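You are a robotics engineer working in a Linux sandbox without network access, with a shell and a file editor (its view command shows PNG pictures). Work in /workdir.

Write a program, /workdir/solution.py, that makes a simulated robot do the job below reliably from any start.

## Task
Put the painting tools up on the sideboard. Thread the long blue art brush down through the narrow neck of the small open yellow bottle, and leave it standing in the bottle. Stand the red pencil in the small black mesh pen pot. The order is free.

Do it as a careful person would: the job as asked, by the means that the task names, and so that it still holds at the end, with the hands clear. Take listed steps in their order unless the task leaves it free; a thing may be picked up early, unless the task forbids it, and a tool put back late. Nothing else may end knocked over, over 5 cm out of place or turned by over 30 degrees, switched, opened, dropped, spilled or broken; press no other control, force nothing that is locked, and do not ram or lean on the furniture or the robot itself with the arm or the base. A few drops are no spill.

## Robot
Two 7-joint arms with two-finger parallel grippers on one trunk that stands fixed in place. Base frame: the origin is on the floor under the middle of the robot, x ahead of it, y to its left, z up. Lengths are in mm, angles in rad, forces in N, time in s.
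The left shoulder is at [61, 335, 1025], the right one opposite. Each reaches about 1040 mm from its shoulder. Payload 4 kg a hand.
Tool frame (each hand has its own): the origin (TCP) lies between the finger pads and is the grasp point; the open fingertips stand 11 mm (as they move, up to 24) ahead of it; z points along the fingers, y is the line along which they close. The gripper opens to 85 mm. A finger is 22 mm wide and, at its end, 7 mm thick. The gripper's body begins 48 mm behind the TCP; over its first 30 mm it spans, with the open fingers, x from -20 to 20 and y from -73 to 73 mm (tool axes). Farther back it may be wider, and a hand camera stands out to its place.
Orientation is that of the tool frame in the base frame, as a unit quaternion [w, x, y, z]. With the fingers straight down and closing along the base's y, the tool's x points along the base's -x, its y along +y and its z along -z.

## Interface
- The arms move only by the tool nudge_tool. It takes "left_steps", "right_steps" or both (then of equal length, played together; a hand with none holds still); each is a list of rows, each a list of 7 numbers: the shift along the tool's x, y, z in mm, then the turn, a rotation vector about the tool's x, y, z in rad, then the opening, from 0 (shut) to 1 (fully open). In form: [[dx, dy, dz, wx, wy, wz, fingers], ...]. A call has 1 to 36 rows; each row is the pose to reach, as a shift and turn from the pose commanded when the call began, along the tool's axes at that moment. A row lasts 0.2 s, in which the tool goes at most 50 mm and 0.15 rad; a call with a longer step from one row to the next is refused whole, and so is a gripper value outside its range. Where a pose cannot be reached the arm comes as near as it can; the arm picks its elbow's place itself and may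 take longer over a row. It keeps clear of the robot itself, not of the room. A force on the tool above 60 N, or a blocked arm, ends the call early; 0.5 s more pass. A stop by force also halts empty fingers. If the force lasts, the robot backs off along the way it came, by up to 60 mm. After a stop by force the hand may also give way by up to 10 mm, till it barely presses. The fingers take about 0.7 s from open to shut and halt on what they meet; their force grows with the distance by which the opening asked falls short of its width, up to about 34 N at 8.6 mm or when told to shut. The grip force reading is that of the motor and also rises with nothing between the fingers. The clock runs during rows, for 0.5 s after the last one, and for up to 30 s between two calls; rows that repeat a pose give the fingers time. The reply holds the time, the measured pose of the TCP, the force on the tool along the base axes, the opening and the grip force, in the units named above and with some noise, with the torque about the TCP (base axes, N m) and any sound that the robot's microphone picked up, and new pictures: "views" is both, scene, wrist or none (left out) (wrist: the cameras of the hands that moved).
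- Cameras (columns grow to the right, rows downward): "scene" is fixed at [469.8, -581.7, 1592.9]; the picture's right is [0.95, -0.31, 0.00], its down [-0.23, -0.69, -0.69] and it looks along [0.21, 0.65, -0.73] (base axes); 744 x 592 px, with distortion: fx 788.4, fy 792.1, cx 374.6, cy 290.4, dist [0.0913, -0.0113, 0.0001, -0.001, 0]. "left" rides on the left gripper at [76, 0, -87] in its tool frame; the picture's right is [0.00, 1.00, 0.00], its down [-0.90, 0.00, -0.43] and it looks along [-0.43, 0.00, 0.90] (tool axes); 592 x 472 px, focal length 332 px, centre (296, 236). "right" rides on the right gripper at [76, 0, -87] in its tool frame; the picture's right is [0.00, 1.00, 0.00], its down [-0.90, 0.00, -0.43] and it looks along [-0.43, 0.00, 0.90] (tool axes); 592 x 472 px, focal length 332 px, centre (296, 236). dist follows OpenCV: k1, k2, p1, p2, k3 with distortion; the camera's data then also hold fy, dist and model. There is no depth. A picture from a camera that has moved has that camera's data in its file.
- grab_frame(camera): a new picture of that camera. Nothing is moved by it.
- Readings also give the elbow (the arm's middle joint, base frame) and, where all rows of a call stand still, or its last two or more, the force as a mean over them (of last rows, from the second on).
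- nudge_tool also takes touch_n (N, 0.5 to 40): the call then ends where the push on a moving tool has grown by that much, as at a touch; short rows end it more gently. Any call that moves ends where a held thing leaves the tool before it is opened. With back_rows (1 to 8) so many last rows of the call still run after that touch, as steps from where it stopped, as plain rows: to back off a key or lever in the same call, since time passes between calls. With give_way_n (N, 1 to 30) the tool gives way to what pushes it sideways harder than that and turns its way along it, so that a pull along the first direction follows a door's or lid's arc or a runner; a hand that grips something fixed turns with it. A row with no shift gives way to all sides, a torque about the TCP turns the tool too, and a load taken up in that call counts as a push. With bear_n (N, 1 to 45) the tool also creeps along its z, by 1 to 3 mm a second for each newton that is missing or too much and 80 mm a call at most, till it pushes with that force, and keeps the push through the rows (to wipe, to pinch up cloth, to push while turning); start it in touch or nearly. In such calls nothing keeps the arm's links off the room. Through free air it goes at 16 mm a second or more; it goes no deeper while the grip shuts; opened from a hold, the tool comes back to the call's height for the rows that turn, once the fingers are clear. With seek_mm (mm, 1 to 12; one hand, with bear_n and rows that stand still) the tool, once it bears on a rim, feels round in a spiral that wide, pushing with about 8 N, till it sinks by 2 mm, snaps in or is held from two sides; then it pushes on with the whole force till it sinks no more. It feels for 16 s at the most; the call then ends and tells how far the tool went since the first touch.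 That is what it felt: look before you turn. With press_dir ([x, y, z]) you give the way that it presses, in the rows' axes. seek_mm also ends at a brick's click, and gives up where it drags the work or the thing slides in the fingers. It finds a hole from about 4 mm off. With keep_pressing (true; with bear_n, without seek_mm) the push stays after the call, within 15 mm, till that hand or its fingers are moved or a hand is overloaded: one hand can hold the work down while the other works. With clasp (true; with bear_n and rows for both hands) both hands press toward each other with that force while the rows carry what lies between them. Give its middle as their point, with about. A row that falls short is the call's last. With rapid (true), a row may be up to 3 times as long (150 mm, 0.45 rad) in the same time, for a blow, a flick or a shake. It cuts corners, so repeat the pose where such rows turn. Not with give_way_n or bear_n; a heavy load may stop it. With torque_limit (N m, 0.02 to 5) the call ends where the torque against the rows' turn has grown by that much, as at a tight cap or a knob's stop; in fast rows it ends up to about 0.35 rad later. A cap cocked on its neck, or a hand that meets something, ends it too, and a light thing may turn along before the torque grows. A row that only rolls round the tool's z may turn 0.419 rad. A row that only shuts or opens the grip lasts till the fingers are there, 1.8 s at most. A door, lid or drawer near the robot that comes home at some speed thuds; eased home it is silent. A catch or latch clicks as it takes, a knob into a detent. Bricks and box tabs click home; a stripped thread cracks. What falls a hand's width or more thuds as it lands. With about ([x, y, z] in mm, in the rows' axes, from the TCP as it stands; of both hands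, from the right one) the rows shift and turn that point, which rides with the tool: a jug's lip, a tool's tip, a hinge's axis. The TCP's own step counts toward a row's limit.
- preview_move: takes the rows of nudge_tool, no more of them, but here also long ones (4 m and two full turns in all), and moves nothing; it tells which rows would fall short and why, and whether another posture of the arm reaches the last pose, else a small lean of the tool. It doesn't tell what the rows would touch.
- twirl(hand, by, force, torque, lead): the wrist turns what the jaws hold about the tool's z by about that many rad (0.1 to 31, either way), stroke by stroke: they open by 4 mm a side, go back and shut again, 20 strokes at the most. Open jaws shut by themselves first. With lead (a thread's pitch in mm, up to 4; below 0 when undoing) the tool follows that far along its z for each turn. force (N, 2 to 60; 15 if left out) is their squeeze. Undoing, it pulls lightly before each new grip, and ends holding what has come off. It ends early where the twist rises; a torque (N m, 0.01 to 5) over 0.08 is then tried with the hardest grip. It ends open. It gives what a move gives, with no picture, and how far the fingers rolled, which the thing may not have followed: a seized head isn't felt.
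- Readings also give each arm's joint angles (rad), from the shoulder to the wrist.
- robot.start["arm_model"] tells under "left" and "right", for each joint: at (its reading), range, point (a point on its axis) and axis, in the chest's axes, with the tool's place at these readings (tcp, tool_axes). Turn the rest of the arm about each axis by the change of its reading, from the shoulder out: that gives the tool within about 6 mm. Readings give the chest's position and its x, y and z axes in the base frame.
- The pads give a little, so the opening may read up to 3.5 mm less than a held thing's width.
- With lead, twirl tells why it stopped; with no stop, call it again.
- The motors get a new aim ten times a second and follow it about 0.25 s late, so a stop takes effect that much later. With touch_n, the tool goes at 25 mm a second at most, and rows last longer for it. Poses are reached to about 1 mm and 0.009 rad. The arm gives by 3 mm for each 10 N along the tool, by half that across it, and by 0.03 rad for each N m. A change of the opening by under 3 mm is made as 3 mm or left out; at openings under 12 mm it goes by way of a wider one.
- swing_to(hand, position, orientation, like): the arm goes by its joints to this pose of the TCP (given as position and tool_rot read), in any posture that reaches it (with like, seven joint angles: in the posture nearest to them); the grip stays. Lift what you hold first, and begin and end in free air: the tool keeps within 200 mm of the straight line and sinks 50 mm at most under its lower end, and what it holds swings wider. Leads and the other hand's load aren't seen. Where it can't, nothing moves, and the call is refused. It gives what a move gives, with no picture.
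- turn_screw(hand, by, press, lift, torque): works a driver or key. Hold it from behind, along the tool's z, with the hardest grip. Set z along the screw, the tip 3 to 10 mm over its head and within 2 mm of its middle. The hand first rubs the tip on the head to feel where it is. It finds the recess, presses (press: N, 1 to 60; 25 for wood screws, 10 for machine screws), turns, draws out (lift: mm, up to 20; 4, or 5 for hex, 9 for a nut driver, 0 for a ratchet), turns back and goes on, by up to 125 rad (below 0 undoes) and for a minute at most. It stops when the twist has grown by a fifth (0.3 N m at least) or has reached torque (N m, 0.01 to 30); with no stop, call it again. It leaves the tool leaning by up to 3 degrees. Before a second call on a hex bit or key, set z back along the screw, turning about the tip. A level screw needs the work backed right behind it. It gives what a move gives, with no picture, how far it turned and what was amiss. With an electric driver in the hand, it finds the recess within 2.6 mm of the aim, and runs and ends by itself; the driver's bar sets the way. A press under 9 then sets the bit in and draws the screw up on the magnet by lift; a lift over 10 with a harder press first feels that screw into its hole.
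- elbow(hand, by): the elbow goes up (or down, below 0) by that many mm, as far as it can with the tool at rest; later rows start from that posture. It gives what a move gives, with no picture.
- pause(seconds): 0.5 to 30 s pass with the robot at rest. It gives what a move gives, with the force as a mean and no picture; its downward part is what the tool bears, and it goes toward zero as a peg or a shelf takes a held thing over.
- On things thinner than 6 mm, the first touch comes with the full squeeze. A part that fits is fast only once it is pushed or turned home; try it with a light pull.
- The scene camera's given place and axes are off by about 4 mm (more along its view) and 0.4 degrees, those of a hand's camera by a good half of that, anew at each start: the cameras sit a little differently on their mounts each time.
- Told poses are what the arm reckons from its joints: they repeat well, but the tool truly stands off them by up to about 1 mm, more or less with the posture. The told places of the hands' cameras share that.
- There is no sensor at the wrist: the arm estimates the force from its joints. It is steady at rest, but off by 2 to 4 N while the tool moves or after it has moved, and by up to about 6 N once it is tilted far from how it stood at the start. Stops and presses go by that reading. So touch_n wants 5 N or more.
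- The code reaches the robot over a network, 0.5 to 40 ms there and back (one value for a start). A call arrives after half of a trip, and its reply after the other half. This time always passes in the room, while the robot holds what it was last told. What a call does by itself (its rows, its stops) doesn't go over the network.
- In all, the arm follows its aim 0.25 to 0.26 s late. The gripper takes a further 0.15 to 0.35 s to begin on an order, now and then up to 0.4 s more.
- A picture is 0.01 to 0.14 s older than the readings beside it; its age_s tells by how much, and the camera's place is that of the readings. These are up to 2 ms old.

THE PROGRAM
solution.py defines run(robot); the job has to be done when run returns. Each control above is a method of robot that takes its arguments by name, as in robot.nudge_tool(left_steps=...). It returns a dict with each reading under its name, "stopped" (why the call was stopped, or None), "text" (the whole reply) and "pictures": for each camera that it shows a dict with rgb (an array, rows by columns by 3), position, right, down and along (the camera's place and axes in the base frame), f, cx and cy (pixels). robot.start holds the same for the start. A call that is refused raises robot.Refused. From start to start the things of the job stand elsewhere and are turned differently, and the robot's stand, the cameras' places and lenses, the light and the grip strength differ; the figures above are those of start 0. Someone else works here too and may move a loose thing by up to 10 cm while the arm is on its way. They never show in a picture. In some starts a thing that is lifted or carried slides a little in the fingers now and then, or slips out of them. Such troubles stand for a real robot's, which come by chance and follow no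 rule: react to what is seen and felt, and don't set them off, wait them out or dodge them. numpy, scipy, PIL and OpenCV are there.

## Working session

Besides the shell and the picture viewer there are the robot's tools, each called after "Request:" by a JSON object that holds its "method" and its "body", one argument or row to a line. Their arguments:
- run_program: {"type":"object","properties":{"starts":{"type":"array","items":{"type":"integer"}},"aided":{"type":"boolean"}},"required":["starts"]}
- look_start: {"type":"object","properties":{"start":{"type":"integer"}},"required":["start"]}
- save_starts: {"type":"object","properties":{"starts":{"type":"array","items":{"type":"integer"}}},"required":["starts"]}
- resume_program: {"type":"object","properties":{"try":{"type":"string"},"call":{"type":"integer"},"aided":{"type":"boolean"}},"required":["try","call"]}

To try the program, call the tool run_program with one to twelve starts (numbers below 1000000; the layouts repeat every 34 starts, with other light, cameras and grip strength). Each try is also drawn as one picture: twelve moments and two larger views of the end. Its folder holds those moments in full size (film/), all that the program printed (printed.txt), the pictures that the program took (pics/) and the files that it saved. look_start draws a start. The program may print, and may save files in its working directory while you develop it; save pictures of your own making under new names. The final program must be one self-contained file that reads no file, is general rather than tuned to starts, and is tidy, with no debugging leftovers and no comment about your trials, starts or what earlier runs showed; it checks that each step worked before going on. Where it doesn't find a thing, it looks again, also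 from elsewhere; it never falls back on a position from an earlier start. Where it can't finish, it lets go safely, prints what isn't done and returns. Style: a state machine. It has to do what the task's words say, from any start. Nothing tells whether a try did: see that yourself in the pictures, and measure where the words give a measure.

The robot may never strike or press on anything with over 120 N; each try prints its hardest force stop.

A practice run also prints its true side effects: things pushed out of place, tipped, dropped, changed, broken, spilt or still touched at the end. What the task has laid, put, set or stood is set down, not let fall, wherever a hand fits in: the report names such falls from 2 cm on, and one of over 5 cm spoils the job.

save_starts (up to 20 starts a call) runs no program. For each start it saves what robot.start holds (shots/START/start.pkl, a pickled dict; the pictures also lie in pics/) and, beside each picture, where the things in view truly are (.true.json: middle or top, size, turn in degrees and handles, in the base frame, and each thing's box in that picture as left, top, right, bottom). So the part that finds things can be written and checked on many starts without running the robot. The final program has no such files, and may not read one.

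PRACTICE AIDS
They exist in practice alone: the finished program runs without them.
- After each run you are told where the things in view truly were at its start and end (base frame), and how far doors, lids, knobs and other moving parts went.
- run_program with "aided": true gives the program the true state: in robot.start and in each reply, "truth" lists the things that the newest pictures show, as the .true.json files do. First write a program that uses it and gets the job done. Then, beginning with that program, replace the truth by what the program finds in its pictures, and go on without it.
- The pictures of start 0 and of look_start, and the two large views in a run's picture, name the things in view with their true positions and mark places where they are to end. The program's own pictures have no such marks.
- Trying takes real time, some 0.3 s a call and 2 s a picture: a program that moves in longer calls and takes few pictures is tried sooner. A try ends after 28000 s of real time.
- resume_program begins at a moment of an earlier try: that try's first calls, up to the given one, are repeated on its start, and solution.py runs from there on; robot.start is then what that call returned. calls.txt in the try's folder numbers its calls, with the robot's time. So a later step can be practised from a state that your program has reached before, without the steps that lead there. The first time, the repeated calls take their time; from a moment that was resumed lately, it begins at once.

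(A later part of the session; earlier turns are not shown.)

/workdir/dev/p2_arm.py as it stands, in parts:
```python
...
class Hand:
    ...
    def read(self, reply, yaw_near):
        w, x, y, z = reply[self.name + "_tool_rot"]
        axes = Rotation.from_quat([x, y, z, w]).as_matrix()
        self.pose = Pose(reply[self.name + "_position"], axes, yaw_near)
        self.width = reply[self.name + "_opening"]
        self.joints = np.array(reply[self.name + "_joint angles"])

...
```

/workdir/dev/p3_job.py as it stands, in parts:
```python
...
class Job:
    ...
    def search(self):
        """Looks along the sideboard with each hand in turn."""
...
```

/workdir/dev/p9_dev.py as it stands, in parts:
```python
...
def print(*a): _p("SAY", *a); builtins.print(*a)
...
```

Request:
{"method": "run_program", "body": {
  "starts": [51,52,53,54,55,56,57,58,59,60,61,62],
  "aided": true
}}

```text
start 51: the program ran to its end; ended at 244 s after 172 calls; force stops 0; side effects: none; picture: runs/015_start51/film.png
truly, at the start (base frame, mm): pencil middle [680.0, -120.0, 804.0], turned 0.0 degrees; pen pot middle [750.0, -220.0, 849.0], turned 0.0 degrees; art brush middle [700.0, 170.0, 805.0], turned 0.0 degrees; gum bottle middle [720.0, 20.0, 847.0], turned 0.0 degrees; sponge middle [630.0, -400.0, 816.0]
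truly, at the end (base frame, mm): pencil middle [777.0, -207.0, 889.0], turned -152.0 degrees; pen pot middle [750.0, -220.0, 849.0], turned 0.0 degrees; art brush middle [727.0, 16.0, 916.0], turned -36.0 degrees; gum bottle middle [720.0, 21.0, 847.0], turned 0.0 degrees; index card middle [620.0, 300.0, 800.0], turned -86.0 degrees; spray bottle trigger middle [844.0, -406.0, 1025.0], turned to -0.0 degrees (shut 0.0, open 20.0); sponge middle [630.0, -400.0, 816.0]; rubber stamp middle [640.0, 460.0, 839.0], turned -80.0 degrees; spray bottle middle [850.0, -370.0, 935.0], turned 80.0 degrees
truly, parts that move: spray bottle trigger turns from 0 (shut) to 20 (open) degrees: -0 at the start, -0 to -0 on the way, -0 at the end; top sideboard drawer slides from 0 (shut) to 308 (open) mm: 0 at the start, 0 to 0 on the way, 0 at the end; middle sideboard drawer slides from 0 (shut) to 308 (open) mm: 0 at the start, 0 to 0 on the way, 0 at the end
The pencil: it left the fingers.
Done: the pencil stands in the pen pot.
Done: the art brush stands in the yellow bottle.

start 52: the program ran to its end; ended at 230 s after 157 calls; force stops 0; side effects: none; picture: runs/015_start52/film.png
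truly, at the start (base frame, mm): pencil middle [680.0, -20.0, 804.0], turned 0.0 degrees; pen pot middle [750.0, -120.0, 849.0], turned 0.0 degrees; art brush middle [700.0, 270.0, 805.0], turned 0.0 degrees; gum bottle middle [720.0, 120.0, 847.0], turned 0.0 degrees; index card middle [620.0, 400.0, 800.0], turned -86.0 degrees
truly, at the end (base frame, mm): pencil middle [777.0, -105.0, 889.0], turned -146.0 degrees; pen pot middle [750.0, -120.0, 849.0], turned 0.0 degrees; art brush middle [728.0, 116.0, 916.0], turned -31.0 degrees; gum bottle middle [719.0, 120.0, 847.0], turned 0.0 degrees; spray bottle trigger middle [844.0, -306.0, 1025.0], turned to -0.0 degrees (shut 0.0, open 20.0); sponge middle [630.0, -300.0, 816.0]; index card middle [620.0, 400.0, 800.0], turned -86.0 degrees; spray bottle middle [850.0, -270.0, 935.0], turned 80.0 degrees
truly, parts that move: spray bottle trigger turns from 0 (shut) to 20 (open) degrees: -0 at the start, -0 to -0 on the way, -0 at the end; top sideboard drawer slides from 0 (shut) to 308 (open) mm: 0 at the start, 0 to 0 on the way, 0 at the end; right sideboard door turns from 0 (shut) to 108 (open) degrees: 0 at the start, 0 to 0 on the way, 0 at the end; middle sideboard drawer slides from 0 (shut) to 308 (open) mm: 0 at the start, 0 to 0 on the way, 0 at the end
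The art brush: it left the fingers.
Done: the pencil stands in the pen pot.
Done: the art brush stands in the yellow bottle.

start 53: the program ran to its end; ended at 279 s after 186 calls; force stops 0; side effects: none; picture: runs/015_start53/film.png
truly, at the start (base frame, mm): pencil middle [680.0, -120.0, 804.0], turned 0.0 degrees; pen pot middle [750.0, -220.0, 849.0], turned 0.0 degrees; art brush middle [700.0, 170.0, 805.0], turned 0.0 degrees; gum bottle middle [720.0, 20.0, 847.0], turned 0.0 degrees
truly, at the end (base frame, mm): pencil middle [777.0, -206.0, 889.0], turned -153.0 degrees; pen pot middle [749.0, -220.0, 849.0], turned 0.0 degrees; art brush middle [727.0, 12.0, 914.0], turned -46.0 degrees; gum bottle middle [719.0, 21.0, 847.0], turned 0.0 degrees; index card middle [620.0, 300.0, 800.0], turned -86.0 degrees; spray bottle trigger middle [844.0, -406.0, 1025.0], turned to -0.0 degrees (shut 0.0, open 20.0); sponge middle [630.0, -400.0, 816.0]; rubber stamp middle [640.0, 460.0, 839.0], turned -80.0 degrees; spray bottle middle [850.0, -370.0, 935.0], turned 80.0 degrees
truly, parts that move: spray bottle trigger turns from 0 (shut) to 20 (open) degrees: -0 at the start, -0 to -0 on the way, -0 at the end; top sideboard drawer slides from 0 (shut) to 308 (open) mm: 0 at the start, 0 to 0 on the way, 0 at the end; right sideboard door turns from 0 (shut) to 108 (open) degrees: 0 at the start, 0 to 0 on the way, 0 at the end; middle sideboard drawer slides from 0 (shut) to 308 (open) mm: 0 at the start, 0 to 0 on the way, 0 at the end
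The art brush: it left the fingers.
Done: the pencil stands in the pen pot.
Done: the art brush stands in the yellow bottle.

start 54: the program ran to its end; ended at 257 s after 175 calls; force stops 0; side effects: none; picture: runs/015_start54/film.png
truly, at the start (base frame, mm): pencil middle [680.0, -120.0, 804.0], turned 0.0 degrees; pen pot middle [750.0, -220.0, 849.0], turned 0.0 degrees; art brush middle [700.0, 170.0, 805.0], turned 0.0 degrees; gum bottle middle [720.0, 20.0, 847.0], turned 0.0 degrees
truly, at the end (base frame, mm): pencil middle [778.0, -206.0, 889.0], turned -153.0 degrees; pen pot middle [751.0, -220.0, 849.0], turned 0.0 degrees; art brush middle [726.0, 14.0, 916.0], turned -38.0 degrees; gum bottle middle [719.0, 20.0, 847.0], turned 0.0 degrees; index card middle [620.0, 300.0, 800.0], turned -86.0 degrees; spray bottle trigger middle [844.0, -406.0, 1025.0], turned to -0.0 degrees (shut 0.0, open 20.0); sponge middle [630.0, -400.0, 816.0]; rubber stamp middle [640.0, 460.0, 839.0], turned -80.0 degrees; spray bottle middle [850.0, -370.0, 935.0], turned 80.0 degrees
truly, parts that move: spray bottle trigger turns from 0 (shut) to 20 (open) degrees: -0 at the start, -0 to -0 on the way, -0 at the end; top sideboard drawer slides from 0 (shut) to 308 (open) mm: 0 at the start, 0 to 0 on the way, 0 at the end; right sideboard door turns from 0 (shut) to 108 (open) degrees: 0 at the start, 0 to 0 on the way, 0 at the end; middle sideboard drawer slides from 0 (shut) to 308 (open) mm: 0 at the start, 0 to 0 on the way, 0 at the end
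The pencil: it left the fingers.
The pencil: it left the fingers.
Done: the pencil stands in the pen pot.
Done: the art brush stands in the yellow bottle.

start 55: the program ran to its end; ended at 219 s after 129 calls; force stops 0; side effects: none; picture: runs/015_start55/film.png
truly, at the start (base frame, mm): pencil middle [680.0, -170.0, 804.0], turned 0.0 degrees; pen pot middle [750.0, -270.0, 849.0], turned 0.0 degrees; art brush middle [700.0, 120.0, 805.0], turned 0.0 degrees; gum bottle middle [720.0, -30.0, 847.0], turned 0.0 degrees; index card middle [620.0, 250.0, 800.0], turned -86.0 degrees
truly, at the end (base frame, mm): pencil middle [779.0, -258.0, 889.0], turned -158.0 degrees; pen pot middle [751.0, -270.0, 849.0], turned 0.0 degrees; art brush middle [728.0, -37.0, 916.0], turned -42.0 degrees; gum bottle middle [720.0, -30.0, 847.0], turned 0.0 degrees; index card middle [620.0, 250.0, 800.0], turned -86.0 degrees; rubber stamp middle [640.0, 410.0, 839.0], turned -80.0 degrees; spray bottle trigger middle [844.0, -456.0, 1025.0], turned to -0.0 degrees (shut 0.0, open 20.0); sponge middle [630.0, -450.0, 816.0]
truly, parts that move: spray bottle trigger turns from 0 (shut) to 20 (open) degrees: -0 at the start, -0 to -0 on the way, -0 at the end; top sideboard drawer slides from 0 (shut) to 308 (open) mm: 0 at the start, 0 to 0 on the way, 0 at the end; right sideboard door turns from 0 (shut) to 108 (open) degrees: 0 at the start, 0 to 0 on the way, 0 at the end; middle sideboard drawer slides from 0 (shut) to 308 (open) mm: 0 at the start, 0 to 0 on the way, 0 at the end
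Done: the pencil stands in the pen pot.
Done: the art brush stands in the yellow bottle.

start 56: the program ran to its end; ended at 194 s after 129 calls; force stops 0; side effects: none; picture: runs/015_start56/film.png
truly, at the start (base frame, mm): pencil middle [680.0, -120.0, 804.0], turned 0.0 degrees; pen pot middle [750.0, -220.0, 849.0], turned 0.0 degrees; art brush middle [700.0, 170.0, 805.0], turned 0.0 degrees; gum bottle middle [720.0, 20.0, 847.0], turned 0.0 degrees
truly, at the end (base frame, mm): pencil middle [779.0, -206.0, 889.0], turned -155.0 degrees; pen pot middle [751.0, -219.0, 849.0], turned 0.0 degrees; art brush middle [728.0, 14.0, 916.0], turned -32.0 degrees; gum bottle middle [720.0, 20.0, 847.0], turned 0.0 degrees; index card middle [620.0, 300.0, 800.0], turned -86.0 degrees; spray bottle trigger middle [844.0, -406.0, 1025.0], turned to -0.0 degrees (shut 0.0, open 20.0); sponge middle [630.0, -400.0, 816.0]; rubber stamp middle [640.0, 460.0, 839.0], turned -80.0 degrees; spray bottle middle [850.0, -370.0, 935.0], turned 80.0 degrees
truly, parts that move: spray bottle trigger turns from 0 (shut) to 20 (open) degrees: -0 at the start, -0 to -0 on the way, -0 at the end; top sideboard drawer slides from 0 (shut) to 308 (open) mm: 0 at the start, 0 to 0 on the way, 0 at the end; right sideboard door turns from 0 (shut) to 108 (open) degrees: 0 at the start, 0 to 0 on the way, 0 at the end; middle sideboard drawer slides from 0 (shut) to 308 (open) mm: 0 at the start, 0 to 0 on the way, 0 at the end
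Done: the pencil stands in the pen pot.
Done: the art brush stands in the yellow bottle.

start 57: the program ran to its end; ended at 212 s after 148 calls; force stops 0; side effects: none; picture: runs/015_start57/film.png
truly, at the start (base frame, mm): pencil middle [680.0, -120.0, 804.0], turned 0.0 degrees; pen pot middle [750.0, -220.0, 849.0], turned 0.0 degrees; art brush middle [700.0, 170.0, 805.0], turned 0.0 degrees; gum bottle middle [720.0, 20.0, 847.0], turned 0.0 degrees
truly, at the end (base frame, mm): pencil middle [778.0, -207.0, 889.0], turned -153.0 degrees; pen pot middle [750.0, -220.0, 849.0], turned 0.0 degrees; art brush middle [728.0, 13.0, 916.0], turned -40.0 degrees; gum bottle middle [721.0, 20.0, 847.0], turned 0.0 degrees; index card middle [620.0, 300.0, 800.0], turned -86.0 degrees; spray bottle trigger middle [844.0, -406.0, 1025.0], turned to -0.0 degrees (shut 0.0, open 20.0); sponge middle [630.0, -400.0, 816.0]; rubber stamp middle [640.0, 460.0, 839.0], turned -80.0 degrees; spray bottle middle [850.0, -370.0, 935.0], turned 80.0 degrees
truly, parts that move: spray bottle trigger turns from 0 (shut) to 20 (open) degrees: -0 at the start, -0 to -0 on the way, -0 at the end; top sideboard drawer slides from 0 (shut) to 308 (open) mm: 0 at the start, 0 to 0 on the way, 0 at the end; right sideboard door turns from 0 (shut) to 108 (open) degrees: 0 at the start, 0 to 0 on the way, 0 at the end; middle sideboard drawer slides from 0 (shut) to 308 (open) mm: 0 at the start, 0 to 0 on the way, 0 at the end
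Done: the pencil stands in the pen pot.
Done: the art brush stands in the yellow bottle.

start 58: the program ran to its end; ended at 210 s after 130 calls; force stops 0; side effects: none; picture: runs/015_start58/film.png
truly, at the start (base frame, mm): pencil middle [680.0, -220.0, 804.0], turned 0.0 degrees; pen pot middle [750.0, -320.0, 849.0], turned 0.0 degrees; art brush middle [700.0, 70.0, 805.0], turned 0.0 degrees; gum bottle middle [720.0, -80.0, 847.0], turned 0.0 degrees; index card middle [620.0, 200.0, 800.0], turned -86.0 degrees; rubber stamp middle [640.0, 360.0, 839.0], turned -80.0 degrees
truly, at the end (base frame, mm): pencil middle [779.0, -310.0, 889.0], turned -161.0 degrees; pen pot middle [750.0, -319.0, 849.0], turned 0.0 degrees; art brush middle [730.0, -89.0, 914.0], turned -38.0 degrees; gum bottle middle [721.0, -81.0, 847.0], turned 0.0 degrees; rubber stamp middle [640.0, 360.0, 839.0], turned -80.0 degrees; index card middle [620.0, 200.0, 800.0], turned -86.0 degrees; spray bottle trigger middle [844.0, -506.0, 1025.0], turned to -0.0 degrees (shut 0.0, open 20.0); sponge middle [630.0, -500.0, 816.0]; ink pad middle [790.0, 360.0, 808.0], turned -90.0 degrees
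truly, parts that move: spray bottle trigger turns from 0 (shut) to 20 (open) degrees: -0 at the start, -0 to -0 on the way, -0 at the end; top sideboard drawer slides from 0 (shut) to 308 (open) mm: 0 at the start, 0 to 0 on the way, 0 at the end; right sideboard door turns from 0 (shut) to 108 (open) degrees: 0 at the start, 0 to 0 on the way, 0 at the end; middle sideboard drawer slides from 0 (shut) to 308 (open) mm: 0 at the start, 0 to 0 on the way, 0 at the end
Done: the pencil stands in the pen pot.
Done: the art brush stands in the yellow bottle.

start 59: the program ran to its end; ended at 198 s after 129 calls; force stops 0; side effects: none; picture: runs/015_start59/film.png
truly, at the start (base frame, mm): pencil middle [680.0, -120.0, 804.0], turned 0.0 degrees; pen pot middle [750.0, -220.0, 849.0], turned 0.0 degrees; art brush middle [700.0, 170.0, 805.0], turned 0.0 degrees; gum bottle middle [720.0, 20.0, 847.0], turned 0.0 degrees; index card middle [620.0, 300.0, 800.0], turned -86.0 degrees
truly, at the end (base frame, mm): pencil middle [777.0, -204.0, 889.0], turned -146.0 degrees; pen pot middle [750.0, -220.0, 849.0], turned 0.0 degrees; art brush middle [730.0, 12.0, 914.0], turned -36.0 degrees; gum bottle middle [721.0, 20.0, 847.0], turned 0.0 degrees; index card middle [620.0, 300.0, 800.0], turned -86.0 degrees; spray bottle trigger middle [844.0, -406.0, 1025.0], turned to -0.0 degrees (shut 0.0, open 20.0); sponge middle [630.0, -400.0, 816.0]; rubber stamp middle [640.0, 460.0, 839.0], turned -80.0 degrees; spray bottle middle [850.0, -370.0, 935.0], turned 80.0 degrees
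truly, parts that move: spray bottle trigger turns from 0 (shut) to 20 (open) degrees: -0 at the start, -0 to -0 on the way, -0 at the end; top sideboard drawer slides from 0 (shut) to 308 (open) mm: 0 at the start, 0 to 0 on the way, 0 at the end; right sideboard door turns from 0 (shut) to 108 (open) degrees: 0 at the start, 0 to 0 on the way, 0 at the end; middle sideboard drawer slides from 0 (shut) to 308 (open) mm: 0 at the start, 0 to 0 on the way, 0 at the end
Done: the pencil stands in the pen pot.
Done: the art brush stands in the yellow bottle.

start 60: the program ran to its end; ended at 208 s after 130 calls; force stops 0; side effects: none; picture: runs/015_start60/film.png
truly, at the start (base frame, mm): pencil middle [730.0, -170.0, 804.0], turned 0.0 degrees; pen pot middle [800.0, -270.0, 849.0], turned 0.0 degrees; art brush middle [750.0, 120.0, 805.0], turned 0.0 degrees; gum bottle middle [770.0, -30.0, 847.0], turned 0.0 degrees
truly, at the end (base frame, mm): pencil middle [828.0, -260.0, 889.0], turned -159.0 degrees; pen pot middle [800.0, -270.0, 849.0], turned 0.0 degrees; art brush middle [776.0, -36.0, 916.0], turned -42.0 degrees; gum bottle middle [769.0, -29.0, 847.0], turned 0.0 degrees; index card middle [670.0, 250.0, 800.0], turned -86.0 degrees; rubber stamp middle [690.0, 410.0, 839.0], turned -80.0 degrees; sponge middle [680.0, -450.0, 816.0]; spray bottle trigger middle [894.0, -456.0, 1025.0], turned to -0.0 degrees (shut 0.0, open 20.0)
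truly, parts that move: spray bottle trigger turns from 0 (shut) to 20 (open) degrees: -0 at the start, -0 to -0 on the way, -0 at the end; top sideboard drawer slides from 0 (shut) to 308 (open) mm: 0 at the start, 0 to 0 on the way, 0 at the end; right sideboard door turns from 0 (shut) to 108 (open) degrees: 0 at the start, 0 to 0 on the way, 0 at the end; middle sideboard drawer slides from 0 (shut) to 308 (open) mm: 0 at the start, 0 to 0 on the way, 0 at the end
Done: the pencil stands in the pen pot.
Done: the art brush stands in the yellow bottle.

start 61: the program ran to its end; ended at 333 s after 225 calls; force stops 0; side effects: none; picture: runs/015_start61/film.png
truly, at the start (base frame, mm): pencil middle [680.0, -70.0, 804.0], turned 0.0 degrees; pen pot middle [750.0, -170.0, 849.0], turned 0.0 degrees; art brush middle [700.0, 220.0, 805.0], turned 0.0 degrees; gum bottle middle [720.0, 70.0, 847.0], turned 0.0 degrees; index card middle [620.0, 350.0, 800.0], turned -86.0 degrees
truly, at the end (base frame, mm): pencil middle [777.0, -154.0, 889.0], turned -153.0 degrees; pen pot middle [750.0, -170.0, 849.0], turned 0.0 degrees; art brush middle [728.0, 61.0, 913.0], turned -40.0 degrees; gum bottle middle [720.0, 70.0, 847.0], turned 0.0 degrees; spray bottle trigger middle [844.0, -356.0, 1025.0], turned to -0.0 degrees (shut 0.0, open 20.0); sponge middle [630.0, -350.0, 816.0]; index card middle [620.0, 350.0, 800.0], turned -86.0 degrees; rubber stamp middle [640.0, 510.0, 839.0], turned -80.0 degrees; spray bottle middle [850.0, -320.0, 935.0], turned 80.0 degrees
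truly, parts that move: spray bottle trigger turns from 0 (shut) to 20 (open) degrees: -0 at the start, -0 to -0 on the way, -0 at the end; top sideboard drawer slides from 0 (shut) to 308 (open) mm: 0 at the start, 0 to 0 on the way, 0 at the end; right sideboard door turns from 0 (shut) to 108 (open) degrees: 0 at the start, 0 to 0 on the way, 0 at the end; middle sideboard drawer slides from 0 (shut) to 308 (open) mm: 0 at the start, 0 to 0 on the way, 0 at the end
The pencil: it left the fingers.
The pencil: it left the fingers.
The art brush: it left the fingers.
The art brush: it left the fingers.
Done: the pencil stands in the pen pot.
Done: the art brush stands in the yellow bottle.

start 62: the program ran to its end; ended at 216 s after 148 calls; force stops 0; side effects: none; picture: runs/015_start62/film.png
truly, at the start (base frame, mm): pencil middle [680.0, -20.0, 804.0], turned 0.0 degrees; pen pot middle [750.0, -120.0, 849.0], turned 0.0 degrees; art brush middle [700.0, 270.0, 805.0], turned 0.0 degrees; gum bottle middle [720.0, 120.0, 847.0], turned 0.0 degrees
truly, at the end (base frame, mm): pencil middle [776.0, -104.0, 889.0], turned -146.0 degrees; pen pot middle [750.0, -120.0, 849.0], turned 0.0 degrees; art brush middle [726.0, 115.0, 916.0], turned -28.0 degrees; gum bottle middle [718.0, 120.0, 847.0], turned 0.0 degrees; spray bottle trigger middle [844.0, -306.0, 1025.0], turned to -0.0 degrees (shut 0.0, open 20.0); sponge middle [630.0, -300.0, 816.0]; index card middle [620.0, 400.0, 800.0], turned -86.0 degrees; spray bottle middle [850.0, -270.0, 935.0], turned 80.0 degrees
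truly, parts that move: spray bottle trigger turns from 0 (shut) to 20 (open) degrees: -0 at the start, -0 to -0 on the way, -0 at the end; top sideboard drawer slides from 0 (shut) to 308 (open) mm: 0 at the start, 0 to 0 on the way, 0 at the end; right sideboard door turns from 0 (shut) to 108 (open) degrees: 0 at the start, 0 to 0 on the way, 0 at the end; middle sideboard drawer slides from 0 (shut) to 308 (open) mm: 0 at the start, 0 to 0 on the way, 0 at the end
Done: the pencil stands in the pen pot.
Done: the art brush stands in the yellow bottle.
```

```bash
cd /workdir; python3 dev/sum.py runs/015* | grep -v "^   " | sed 's/ chk (1.00) chk (1.00)//' | cut -c1-330; cat > dev/marg.py <<'E'
import sys,re,numpy as np
# margins: entry miss of the true rod, triangulation misses, align loops
M=[];A=[];S=[];F=[]
for r in sys.argv[1:]:
    st=None;n=0
    for l in open(r+'/trace.txt'):
        if l.startswith('STATE'):
            if st=='align': A.append(n)
            st=l.split()[-1]; n=0
        if 'find_raised' in l:
            n+=1
            if 'None' in l: F.append((r[-9:],st))
        m=re.search(r'nearest_point .*\), ([\d.e-]+)\)',l)
        if m: M.append(float(m[1]))
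        m=re.search(r'standing_fit ([\d.]+)',l)
        if m and st in('verify','recheck'): S.append(float(m[1]))
print('miss pct',np.percentile(M,[50,90,99,100]).round(2),'align loops',np.bincount(A),'stand min',np.sort(S)[:6].round(2),'raised none',F)
E
python3 dev/marg.py runs/015* runs/014* runs/012* runs/011*
```

```text
015_start51 loc app des {12 pencil moved [96 23  0]} app des pin lif <35 SLIP> rec loc [[ 775 -100] z[798.0, 809.0]] app des pin lif PUT (0.96) PICK PUT (1.00)
015_start52 PICK PUT (0.96) PICK <82 SLIP> rec loc [[725 276] z[798.0, 812.0]] app des pin lif PUT (1.00)
015_start53 PICK PUT (0.96) PICK car <85 SLIP> rec loc [[832  31] z[800.0, 810.0]] app des pin {106 art brush moved [0 4 0]} lif lay PICK PUT (1.00)
015_start54 PICK car <23 SLIP> rec loc [[ 695 -119] z[800.0, 808.0]] app des pin lif <46 SLIP> rec loc [[ 698 -113] z[799.0, 809.0]] app des pin lif PUT (0.92) PICK PUT (1.00)
015_start55 PICK PUT (0.92) PICK PUT (1.00)
015_start56 PICK PUT (0.96) PICK PUT (1.00)
015_start57 loc app des pin {15 pencil moved [65 38  0]} app des pin lif PUT (0.92) PICK PUT (1.00)
015_start58 PICK PUT (0.96) PICK PUT (1.00)
015_start59 PICK PUT (0.92) PICK PUT (1.00)
015_start60 PICK PUT (0.96) PICK PUT (1.00)
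015_start61 PICK <22 SLIP> rec loc [[675 -67] z[800.0, 808.0]] app des pin lif {45 pencil moved [ 0 -4  0]} <45 SLIP> rec loc [[675 -69] z[798.0, 809.0]] app des pin lif PUT (0.96) PICK <131 SLIP> rec loc [[730 217] z[799.0, 811.0]] app des pin lif <155 SLIP> rec loc [[753 216] z[799.0, 811.0]] app des pin lif PUT (1.00)
015_start62 loc app des pin {15 pencil moved [ 69 -44   0]} app des pin lif PUT (0.92) PICK PUT (1.00)
miss pct [0.35 0.88 1.48 1.83] align loops [ 0  1 63  5] stand min [0.85 0.92 0.92 0.92 0.92 0.92] raised none []
```

View /workdir/runs/015_start61/film.png

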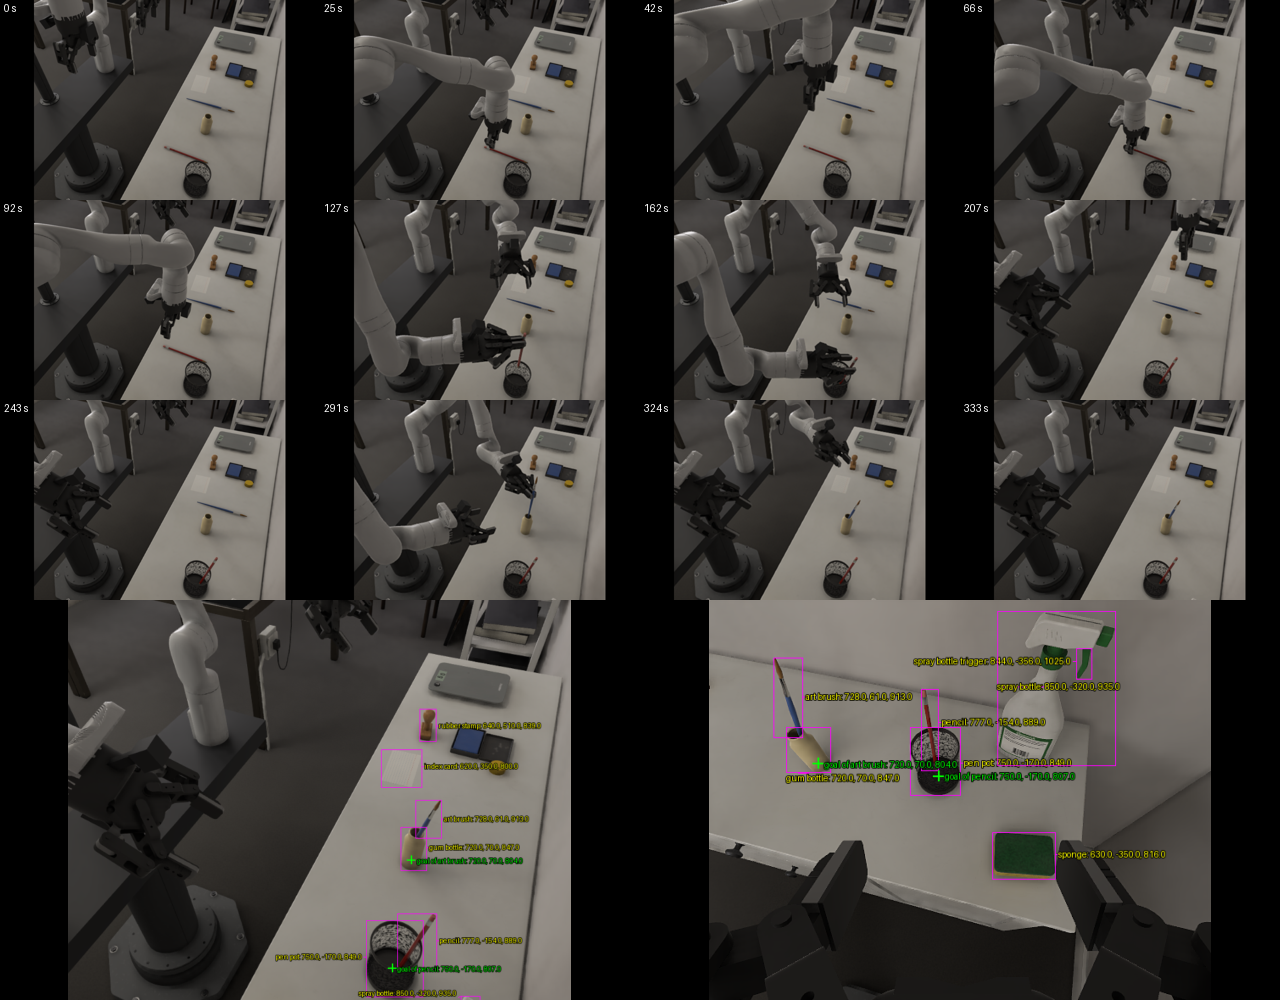

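```bash
cd /workdir && cat > dev/marg2.py <<'E'
import sys,re,numpy as np
R={'art':[],'pencil':[]};E={'art':[],'pencil':[]};L={'art':[],'pencil':[]}
for r in sys.argv[1:]:
    lines=open(r+'/trace.txt').read().split('\n')
    for i,l in enumerate(lines):
        if l.startswith('STATE'): rod=l.split()[1]; st=l.split()[-1]
        m=re.search(r'nearest_point \(array\((\[.*?\])\), ([\d.e-]+)\)',l)
        if m:
            p=eval(m[1]); (E if 'find_raised' in lines[i+1] else R)[rod].append((float(m[2]),p[2]))
        m=re.match(r'\s+find_lying (\(.*\))',l)
        if m and st=='approach': L[rod].append(eval(m[1])[1])
for k in R:
    a=np.array(R[k]); e=np.array(E[k])
    print(k,len(a),'rim miss',np.percentile(a[:,0],[50,90,99,100]).round(2),'z',np.percentile(a[:,1],[0,1,50,99,100]).round(1),'end miss',np.percentile(e[:,0],[50,99,100]).round(2),'fit',np.percentile(L[k],[0,5,50]))
E
python3 dev/marg2.py runs/00[789]* runs/01[1245]*
```

```text
art 309 rim miss [0.35 0.96 1.57 7.57] z [888.2 888.8 894.8 899.7 910.9] end miss [0.44 1.51 1.83] fit [0.67 0.77 0.99]
pencil 278 rim miss [0.3  0.75 1.25 1.39] z [891.1 892.8 897.7 902.9 906.4] end miss [0.3  0.87 1.09] fit [0.61   0.8175 0.98  ]
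```

```bash
cd /workdir && cat dev/build.sh && dev/build.sh && wc solution.py && sed -n 1,420p solution.py
```

```text
#!/bin/bash
cd /workdir/dev; cat p0_head.py p1_see.py p2_arm.py p3_job.py "$@" > ../solution.py; python3 -m py_compile ../solution.py; rm -rf ../__pycache__
 1266  6781 58073 solution.py
"""Stand the red pencil in the mesh pen pot and the blue art brush in the yellow bottle.

For each of the two, one hand pinches the lying rod from above, turns it upright and lowers
it to the vessel's floor, while the other hand's camera measures rod and rim from two sides.
Lengths are in mm, angles in rad, places in the base frame unless they are called tool axes.
"""
from contextlib import suppress
from dataclasses import dataclass, replace
from itertools import islice, product
from typing import Callable

import cv2
import numpy as np
from scipy.optimize import least_squares
from scipy.spatial.transform import Rotation

X, Y, Z = np.eye(3)
TOP = 800.0                                   # height of the sideboard; each grasp feels for it
AREA = ((450.0, 1050.0), (-700.0, 700.0))     # the part of the room that is searched, x and y


def unit(v):
    return v / np.linalg.norm(v)


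def heading(yaw):
    return np.array([np.cos(yaw), np.sin(yaw), 0.0])


def ramp(value, low, high):
    return np.clip((value - low) / (high - low), 0.0, 1.0)


def angle_between(a, b):
    return float(np.arccos(np.clip(unit(a) @ unit(b), -1.0, 1.0)))


# ---------------------------------------------------------------- pictures

class View:
    """A picture with its camera, balanced so that the white furniture reads 1 in each colour."""

    def __init__(self, picture):
        self.place = np.array(picture["position"], float)
        self.axes = np.array([picture["right"], picture["down"], picture["along"]], float)
        self.focal = (picture["f"], picture.get("fy", picture["f"]))
        self.centre = (picture["cx"], picture["cy"])
        self.dist = np.array(picture.get("dist", np.zeros(5)), float)
        rgb = np.asarray(picture["rgb"], np.float32)
        level = rgb.mean(axis=2)
        white = np.median(rgb[level >= np.percentile(level, 65)], axis=0)
        r, g, b = cv2.split(cv2.GaussianBlur(rgb / np.maximum(white, 1.0), (0, 0), 0.6))
        self.light = (r + g + b) / 3
        self.blue = b - r
        self.red = r - g - 1.2 * np.maximum(g - b, 0)
        self.yellow = (ramp((g - b) / (g + 0.15), 0.07, 0.17)
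                       * ramp((r - g) / (r + 0.15), 0.27, 0.19)).astype(np.float32)
        self.rims = {}          # vessel: where this picture shows the middle of its rim

    def sample(self, channel, points):
        """The channel's values at a 2-D array of points; NaN where they are out of view."""
        x, y, depth = np.moveaxis((points - self.place) @ self.axes.T, -1, 0)
        x, y = x / np.maximum(depth, 1.0), y / np.maximum(depth, 1.0)
        k1, k2, p1, p2, k3 = self.dist
        r2 = np.minimum(x * x + y * y, 3.0)
        gain = 1 + r2 * (k1 + r2 * (k2 + r2 * k3))
        u = self.centre[0] + self.focal[0] * (x * gain + 2 * p1 * x * y + p2 * (r2 + 2 * x * x))
        v = self.centre[1] + self.focal[1] * (y * gain + p1 * (r2 + 2 * y * y) + 2 * p2 * x * y)
        u, v = (np.where(depth > 1.0, np.clip(w - 0.5, -9, 9999), -9).astype(np.float32)
                for w in (u, v))
        return cv2.remap(getattr(self, channel), u, v, cv2.INTER_LINEAR,
                         borderMode=cv2.BORDER_CONSTANT, borderValue=float("nan"))


def lattice(origin, axis_a, span_a, axis_b, span_b, step=1.0):
    """A grid of points in a plane: rows go along axis_a, columns along axis_b."""
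    a, b = (np.arange(low, high + step / 2, step) for low, high in (span_a, span_b))
    return origin + a[:, None, None] * axis_a + b[None, :, None] * axis_b


def bare_top(views):
    """A function that tells how far points on the sideboard are from its edges and its things."""
    grid = lattice(TOP * Z, X, AREA[0], Y, AREA[1], 2.0)
    bare = np.zeros(grid.shape[:2], bool)
    for view in views:
        light, blue = (np.nan_to_num(view.sample(channel, grid)) for channel in ("light", "blue"))
        edges = cv2.morphologyEx(light, cv2.MORPH_GRADIENT, np.ones((4, 4), np.uint8))
        bare |= (light > 0.55) & (edges < 0.1) & (np.abs(blue) < 0.1)
    distance = 2.0 * cv2.distanceTransform(bare.astype(np.uint8), cv2.DIST_L2, 3)

    def clearance(points):
        cells = np.clip((points - grid[0, 0])[:, :2] / 2.0, 0, np.array(bare.shape) - 1).astype(int)
        return float(distance[cells[:, 0], cells[:, 1]].min())

    return clearance


# ---------------------------------------------------------------- vessels

def ring(radius, height, degrees):
    """Probe points round a vessel: (away from the camera, sideways, above the sideboard)."""
    a = np.radians(degrees)
    return np.stack([radius * np.cos(a), radius * np.sin(a), np.full(len(a), height)], axis=1)


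def probe(view, channel, places, *rings):
    """The channel's values at the rings' points, one row for each supposed place."""
    points = np.vstack(rings)
    away = (places - view.place) * (1, 1, 0)
    away /= np.maximum(np.linalg.norm(away, axis=1, keepdims=True), 1e-6)
    frames = np.stack([away, np.cross(Z, away), np.broadcast_to(Z, away.shape)], axis=1)
    return view.sample(channel, places[:, None, :] + points @ frames)


ROUND = np.arange(0, 360, 15)


def bottle_likeness(view, places):
    """A yellow body of the right outline, with a dark opening on top."""
    body = [ring(19, z, [130, 180, 230]) for z in (12, 28, 44, 60)]
    beside = [ring(29, z, [90, 270]) for z in (10, 35, 60)]
    beside += [ring(30, 0, [150, 180, 210]), ring(25, 94, [-40, 0, 40])]
    outline = (np.nan_to_num(probe(view, "yellow", places, *body)).mean(axis=1)
               - np.nan_to_num(probe(view, "yellow", places, *beside)).mean(axis=1))
    opening = probe(view, "light", places, ring(6, 94, ROUND[::3])).mean(axis=1)
    wall = np.nan_to_num(probe(view, "light", places, *body)).mean(axis=1) + 1e-3
    neck = probe(view, "light", places, ring(14.5, 85, np.arange(110, 251, 20))).mean(axis=1)
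    lip = np.percentile(probe(view, "light", places, ring(14, 94, ROUND)), 30, axis=1)
    return np.nan_to_num(outline * ramp(opening / wall, 0.95, 0.7)
                         * ramp(np.minimum(neck, lip) / wall, 0.5, 0.75))


def pot_likeness(view, places):
    """A black rim over a black floor, with half open mesh between and light all round."""
    beside = [ring(50, z, [90, 270]) for z in (5, 50, 95)]
    beside += [ring(50, 0, [140, 180, 220]), ring(50, 98, [-40, 0, 40])]
    around = np.nan_to_num(probe(view, "light", places, *beside))
    ground = np.maximum(np.percentile(around, 70, axis=1, keepdims=True), 0.4)

    def dark(*rings):
        return np.nan_to_num(ramp(probe(view, "light", places, *rings) / ground, 0.65, 0.4)).mean(1)

    floor = dark(ring(12, 4, ROUND[::6]), ring(31, 4, ROUND[::2]))
    mesh = dark(ring(26, 98, ROUND[:4]), ring(26, 98, ROUND[-3:]))
    return (floor * dark(ring(38.5, 96, ROUND)) * ramp(mesh, 1.0, 0.85)
            - ramp(around / ground, 0.65, 0.4).mean(axis=1))


@dataclass(frozen=True)
class Vessel:
    name: str
    radius: float
    height: float
    floor: float            # height of the floor inside
    bore: float             # radius of the opening
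    shows: float            # how far below the rim a rod inside can be seen
    perch: float            # a rod's foot is set this far from the middle,
    lean: float             # and it meets the rim on that side at this angle
    likeness: Callable
    hint: Callable          # cheap test of where the likeness is worth working out
    rim: tuple              # (radius, height, weight) of the light and dark rings at the rim

    @property
    def depth(self):
        return self.height - self.floor


BOTTLE = Vessel("yellow bottle", 21.0, 94.0, 4.0, 12.0, 0.0, 0.0, 0.06, bottle_likeness,
                lambda view, at: view.sample("yellow", at + 25 * Z) > 0.4,
                ((10.6, 94.0, -1.0), (13.3, 94.0, 1.0)))
POT = Vessel("pen pot", 41.0, 98.0, 5.0, 36.0, 40.0, 14.0, 0.17, pot_likeness,
             lambda view, at: view.sample("light", at + 4 * Z) < 0.4,
             ((30.0, 95.0, 0.5), (38.5, 95.0, -1.0), (46.0, 95.0, 0.5)))


def find_vessel(view, vessel, near=None, within=160.0):
    """The middle of the vessel's rim and how well the picture fits it (0 to 1), or None."""
    if near is None:
        grid = lattice(TOP * Z, X, AREA[0], Y, AREA[1], 3.0)
    else:
        grid = lattice(np.append(near[:2], TOP), X, (-within, within), Y, (-within, within), 2.0)
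    places = grid[vessel.hint(view, grid)]
    if not len(places):
        return None
    scores = np.concatenate([vessel.likeness(view, part)
                             for part in np.array_split(places, len(places) // 8000 + 1)])
    if scores.max() < 0.55:
        return None
    fine = lattice(places[scores.argmax()], X, (-12, 12), Y, (-12, 12), 0.3).reshape(-1, 3)
    contrast = sum(weight * probe(view, "light", fine, ring(radius, height, ROUND)).mean(axis=1)
                   for radius, height, weight in vessel.rim)
    if np.isnan(contrast).all():
        return None
    return fine[np.nanargmax(contrast)] + vessel.height * Z, float(scores.max())


# ---------------------------------------------------------------- rods

@dataclass(frozen=True)
class Rod:
    name: str
    length: float
    paint: str              # the View channel that shows it
    pattern: tuple          # (mm from the butt, amount of paint colour there)
    bare: tuple             # unpainted length at the butt and at the tip
    firm: tuple             # from where to where, in mm from the butt, it can be pinched
    feet: tuple             # the ends that it may stand on, the better first: 0 butt, 1 tip

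    def painted(self, from_butt):
        return np.interp(from_butt, *zip(*self.pattern))


BRUSH = Rod("art brush", 225.0, "blue",
            ((-1, 0), (0, 0.25), (130, 1), (162, 0.9), (164, 0), (194, 0), (196, -0.9),
             (206, -1), (225, -0.2), (226, 0)), (0.0, 62.0), (58.0, 185.0), (0,))
PENCIL = Rod("pencil", 172.0, "red",
             ((-1, 0), (1, 0.7), (9, 0.7), (11, 0), (22, 0), (24, 1), (157, 1), (160, 0)),
             (0.0, 14.0), (12.0, 152.0), (1, 0))


def thin_paint(view, rod, grid):
    """The rod's colour on a grid of 1 mm, less all patches that are too broad for a rod."""
    paint = np.maximum(np.nan_to_num(view.sample(rod.paint, grid)), 0)
    paint = cv2.GaussianBlur(paint, (0, 0), 0.8)
    return cv2.morphologyEx(paint, cv2.MORPH_TOPHAT, np.ones((19, 19), np.uint8))


def strokes(view, rod, grid):
    """Straight strokes of the rod's colour on the grid, each as (middle, direction)."""
    paint = thin_paint(view, rod, grid)
    count, labels = cv2.connectedComponents((paint > 0.07).astype(np.uint8))
    points, weights, labels = grid[labels > 0], paint[labels > 0] - 0.06, labels[labels > 0]

    def fit(chosen):
        middle = np.average(points[chosen], axis=0, weights=weights[chosen])
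        spread, axes = np.linalg.eigh(np.cov(points[chosen].T, aweights=weights[chosen]))
        return middle, axes[:, 2], np.sqrt(np.abs(spread))

    found = []
    for label in np.flatnonzero(np.bincount(labels, minlength=count) >= 60):
        middle, along, spread = fit(labels == label)
        if spread[2] < max(6.0, 2.5 * spread[1]):
            continue
        for _ in range(3):
            offset = points - middle
            chosen = ((np.linalg.norm(np.cross(offset, along), axis=1) < 7.0)
                      & (np.abs(offset @ along) < 0.6 * rod.length))
            if chosen.sum() < 30:
                break
            middle, along, _ = fit(chosen)
        found.append((middle, along))
    return found


@dataclass
class Lying:
    """A rod on the sideboard, flat or propped on a vessel."""
    ends: np.ndarray        # butt and tip
    fit: float              # near 1 where all of it shows

    @property
    def propped(self):
        return self.ends[:, 2].max() > TOP + 50.0

    def moved_from(self, other):
        return float(np.linalg.norm(self.ends - other.ends, axis=1).max())

    def balls(self):
        """Balls (x, y, z, radius) along the rod."""
        return np.column_stack([np.linspace(*self.ends, 16), np.full(16, 4.0)])


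def rod_profile(view, rod, origin, along, span):
    """For each mm of a line: how much more of the rod's colour it has than its sides, and
    whether it is in view with nothing dark before it."""
    band = lattice(origin, along, span, unit(np.cross(Z, along)), (-11, 11))
    paint = np.nan_to_num(view.sample(rod.paint, band))
    sides = np.stack([paint[:, :3].mean(axis=1), paint[:, -3:].mean(axis=1)])
    ground = np.take_along_axis(sides, np.abs(sides).argmin(axis=0)[None], 0)[0]
    return (paint[:, 5:-5].mean(axis=1) - ground,
            np.nan_to_num(view.sample("light", band)).max(axis=1) > 0.3)


def place_along(view, rod, middle, line):
    """Where on a line, and which way round, the rod's pattern of colours fits best."""
    reach, found = 1.3 * rod.length, []
    pattern = rod.painted(np.arange(-25, rod.length + 25)).astype(np.float32)
    for along in (line, -line):
        profile, _ = rod_profile(view, rod, middle, along, (-reach, reach))
        match = cv2.matchTemplate(profile[None], pattern[None], cv2.TM_CCOEFF_NORMED)[0]
        butt = middle + (match.argmax() + 25 - reach) * along
        found.append(Lying(np.array([butt, butt + rod.length * along]), float(match.max())))
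    return best_of(found)


def best_of(found):
    return max(found, key=lambda lying: lying.fit, default=None)


def find_lying(view, rod):
    """The stroke on the sideboard that has the rod's pattern of colours, or None."""
    grid = lattice((TOP + 4) * Z, X, AREA[0], Y, AREA[1])
    best = best_of([place_along(view, rod, *stroke) for stroke in strokes(view, rod, grid)])
    return best if best and best.fit > 0.6 else None


def find_propped(sights, rod):
    """Where the rod is if views (view, lying) disagree on it since it is off the top, or None."""
    if len(sights) < 2:
        return None
    ends = np.vstack([lying.ends for _, lying in sights])
    normals = np.array([unit(np.cross(*(lying.ends - view.place))) for view, lying in sights])
    offsets = np.sum(normals * ends[::2], axis=1)
    if np.abs(ends @ normals.T - offsets).max() < 25.0:
        return None
    line = np.linalg.svd(normals)[2][2]
    middle = np.linalg.pinv([*normals, line]) @ [*offsets, line @ ends.mean(axis=0)]
    best = best_of([place_along(view, rod, middle, line) for view, _ in sights])
    return best if best.propped and best.ends[:, 2].min() > TOP - 30.0 else None


def lying_fit(view, rod, lying):
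    """How well (0 to 1) the part of the rod that nothing dark hides shows at about its place."""
    along = unit(lying.ends[1] - lying.ends[0])
    profile, shown = rod_profile(view, rod, lying.ends[0], along, (-40, rod.length + 40))
    profile, from_butt = profile[shown], np.flatnonzero(shown) - 40.0
    patterns = np.array([rod.painted(from_butt - shift) for shift in range(-8, 9)])
    if len(profile) < 80 or profile.std() < 0.01 or patterns.std(axis=1).min() < 0.1:
        return 0.0
    return float(np.corrcoef(profile, patterns)[0, 1:].max())


def sight_stroke(view, rod, anchor, toward, gate):
    """The stroke that runs from about the anchor toward a direction, as seen in one view:
    the normal of its plane through the camera and the ray to where its paint ends, or None."""
    sight = unit(anchor - view.place)
    side = unit(np.cross(sight, toward))
    ahead = unit(toward - (toward @ side) * side)
    best, longest = None, 20
    for middle, along in strokes(view, rod, lattice(anchor, ahead, (10, 200), side, (-130, 130))):
        along = along * np.sign(along @ ahead)
        root = middle + ((anchor - middle) @ along) * along
        if np.linalg.norm(root - anchor) > gate or along @ ahead < 0.5:
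            continue
        across = np.cross(np.cross(ahead, side), along)
        band = lattice(root, along, (0, rod.length), across, (-20, 20))
        profile = thin_paint(view, rod, band)[:, 17:24].max(axis=1)
        painted = np.flatnonzero(profile > max(0.07, 0.33 * np.percentile(profile, 90)))
        if len(painted) > longest:
            runs = np.split(painted, np.flatnonzero(np.diff(painted) > 20) + 1)
            end = root + max(runs, key=len)[-1] * along
            best = unit(np.cross(root - view.place, along)), unit(end - view.place)
            longest = len(painted)
    return best


def nearest_point(lines):
    """The point nearest to some lines (point, direction), and its greatest distance from them."""
    across = [np.eye(3) - np.outer(way, way) for _, way in lines]
    point = np.linalg.pinv(sum(across)) @ sum(m @ at for m, (at, _) in zip(across, lines))
    return point, max(np.linalg.norm(m @ (point - at)) for m, (at, _) in zip(across, lines))


def find_raised(views, rod, anchor, toward, gate):
    """From two views, where a raised rod's paint ends and its direction to there, or None."""
    sights = [sight_stroke(view, rod, anchor, toward, gate) for view in views]
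    if any(sight is None for sight in sights):
        return None
    along = np.cross(sights[0][0], sights[1][0])
    if np.linalg.norm(along) < 0.2:
        return None
    end, miss = nearest_point([(view.place, ray) for view, (_, ray) in zip(views, sights)])
    return (end, unit(along) * np.sign(along @ toward)) if miss < 5.0 else None


def standing_fit(views, rod, vessel, needed):
    """How well (0 to 1) so many of the views agree that the rod has its foot on the vessel's
    floor and leans on its rim. Every such pose is tried, with either end down."""
    views = [view for view in views if vessel in view.rims]
    if len(views) < needed:
        return 0.0
    inner = vessel.radius - 4.0
    feet = lattice(-vessel.depth * Z, X, (-inner, inner), Y, (-inner, inner), 3.0).reshape(-1, 3)
    feet = feet[np.linalg.norm(feet[:, :2], axis=1) <= inner, None]
    ups = ring(vessel.bore - 4.0, 0.0, np.arange(0, 360, 7.5)) - feet
    ups /= np.linalg.norm(ups, axis=2, keepdims=True)
    along = np.arange(vessel.depth - vessel.shows + 4.0, rod.length + 30.0, 4.0)
    points = (feet[:, :, None] + along[:, None] * ups[:, :, None]).reshape(-1, len(along), 3)
    shown = np.array([view.sample(rod.paint, view.rims[vessel] + points) > 0.08 for view in views])
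    best = 0.0
    for from_butt in (along, rod.length - along):
        painted = rod.painted(from_butt) > 0.2
        beyond = np.abs(along - along[painted][-1] - 22.0) < 12.0
        fits = shown[..., painted].mean(axis=2) - shown[..., beyond].mean(axis=2)
        best = max(best, np.sort(fits, axis=0)[-needed].max())
    return float(best)
# ---------------------------------------------------------------- hands

PINCH = np.array([0.0, 0.0, 20.0])      # where a rod taken off a flat top sits, in tool axes
CAMERA = np.array([76.0, 0.0, -87.0])   # the hand's camera, in tool axes
OPEN, AJAR, SHUT = 85.0, 34.0, 0.0


class Setback(Exception):
    """A step did not turn out as it should."""


def rotation(vector):
    return Rotation.from_rotvec(vector).as_matrix()


def turn_between(a, b):
    """The shortest turn that takes one direction to another, as a rotation vector."""
    axis = np.cross(a, b)
    return axis * angle_between(a, b) / max(np.linalg.norm(axis), 1e-9)


def wrap(angle):
    return (angle + np.pi) % (2 * np.pi) - np.pi
```

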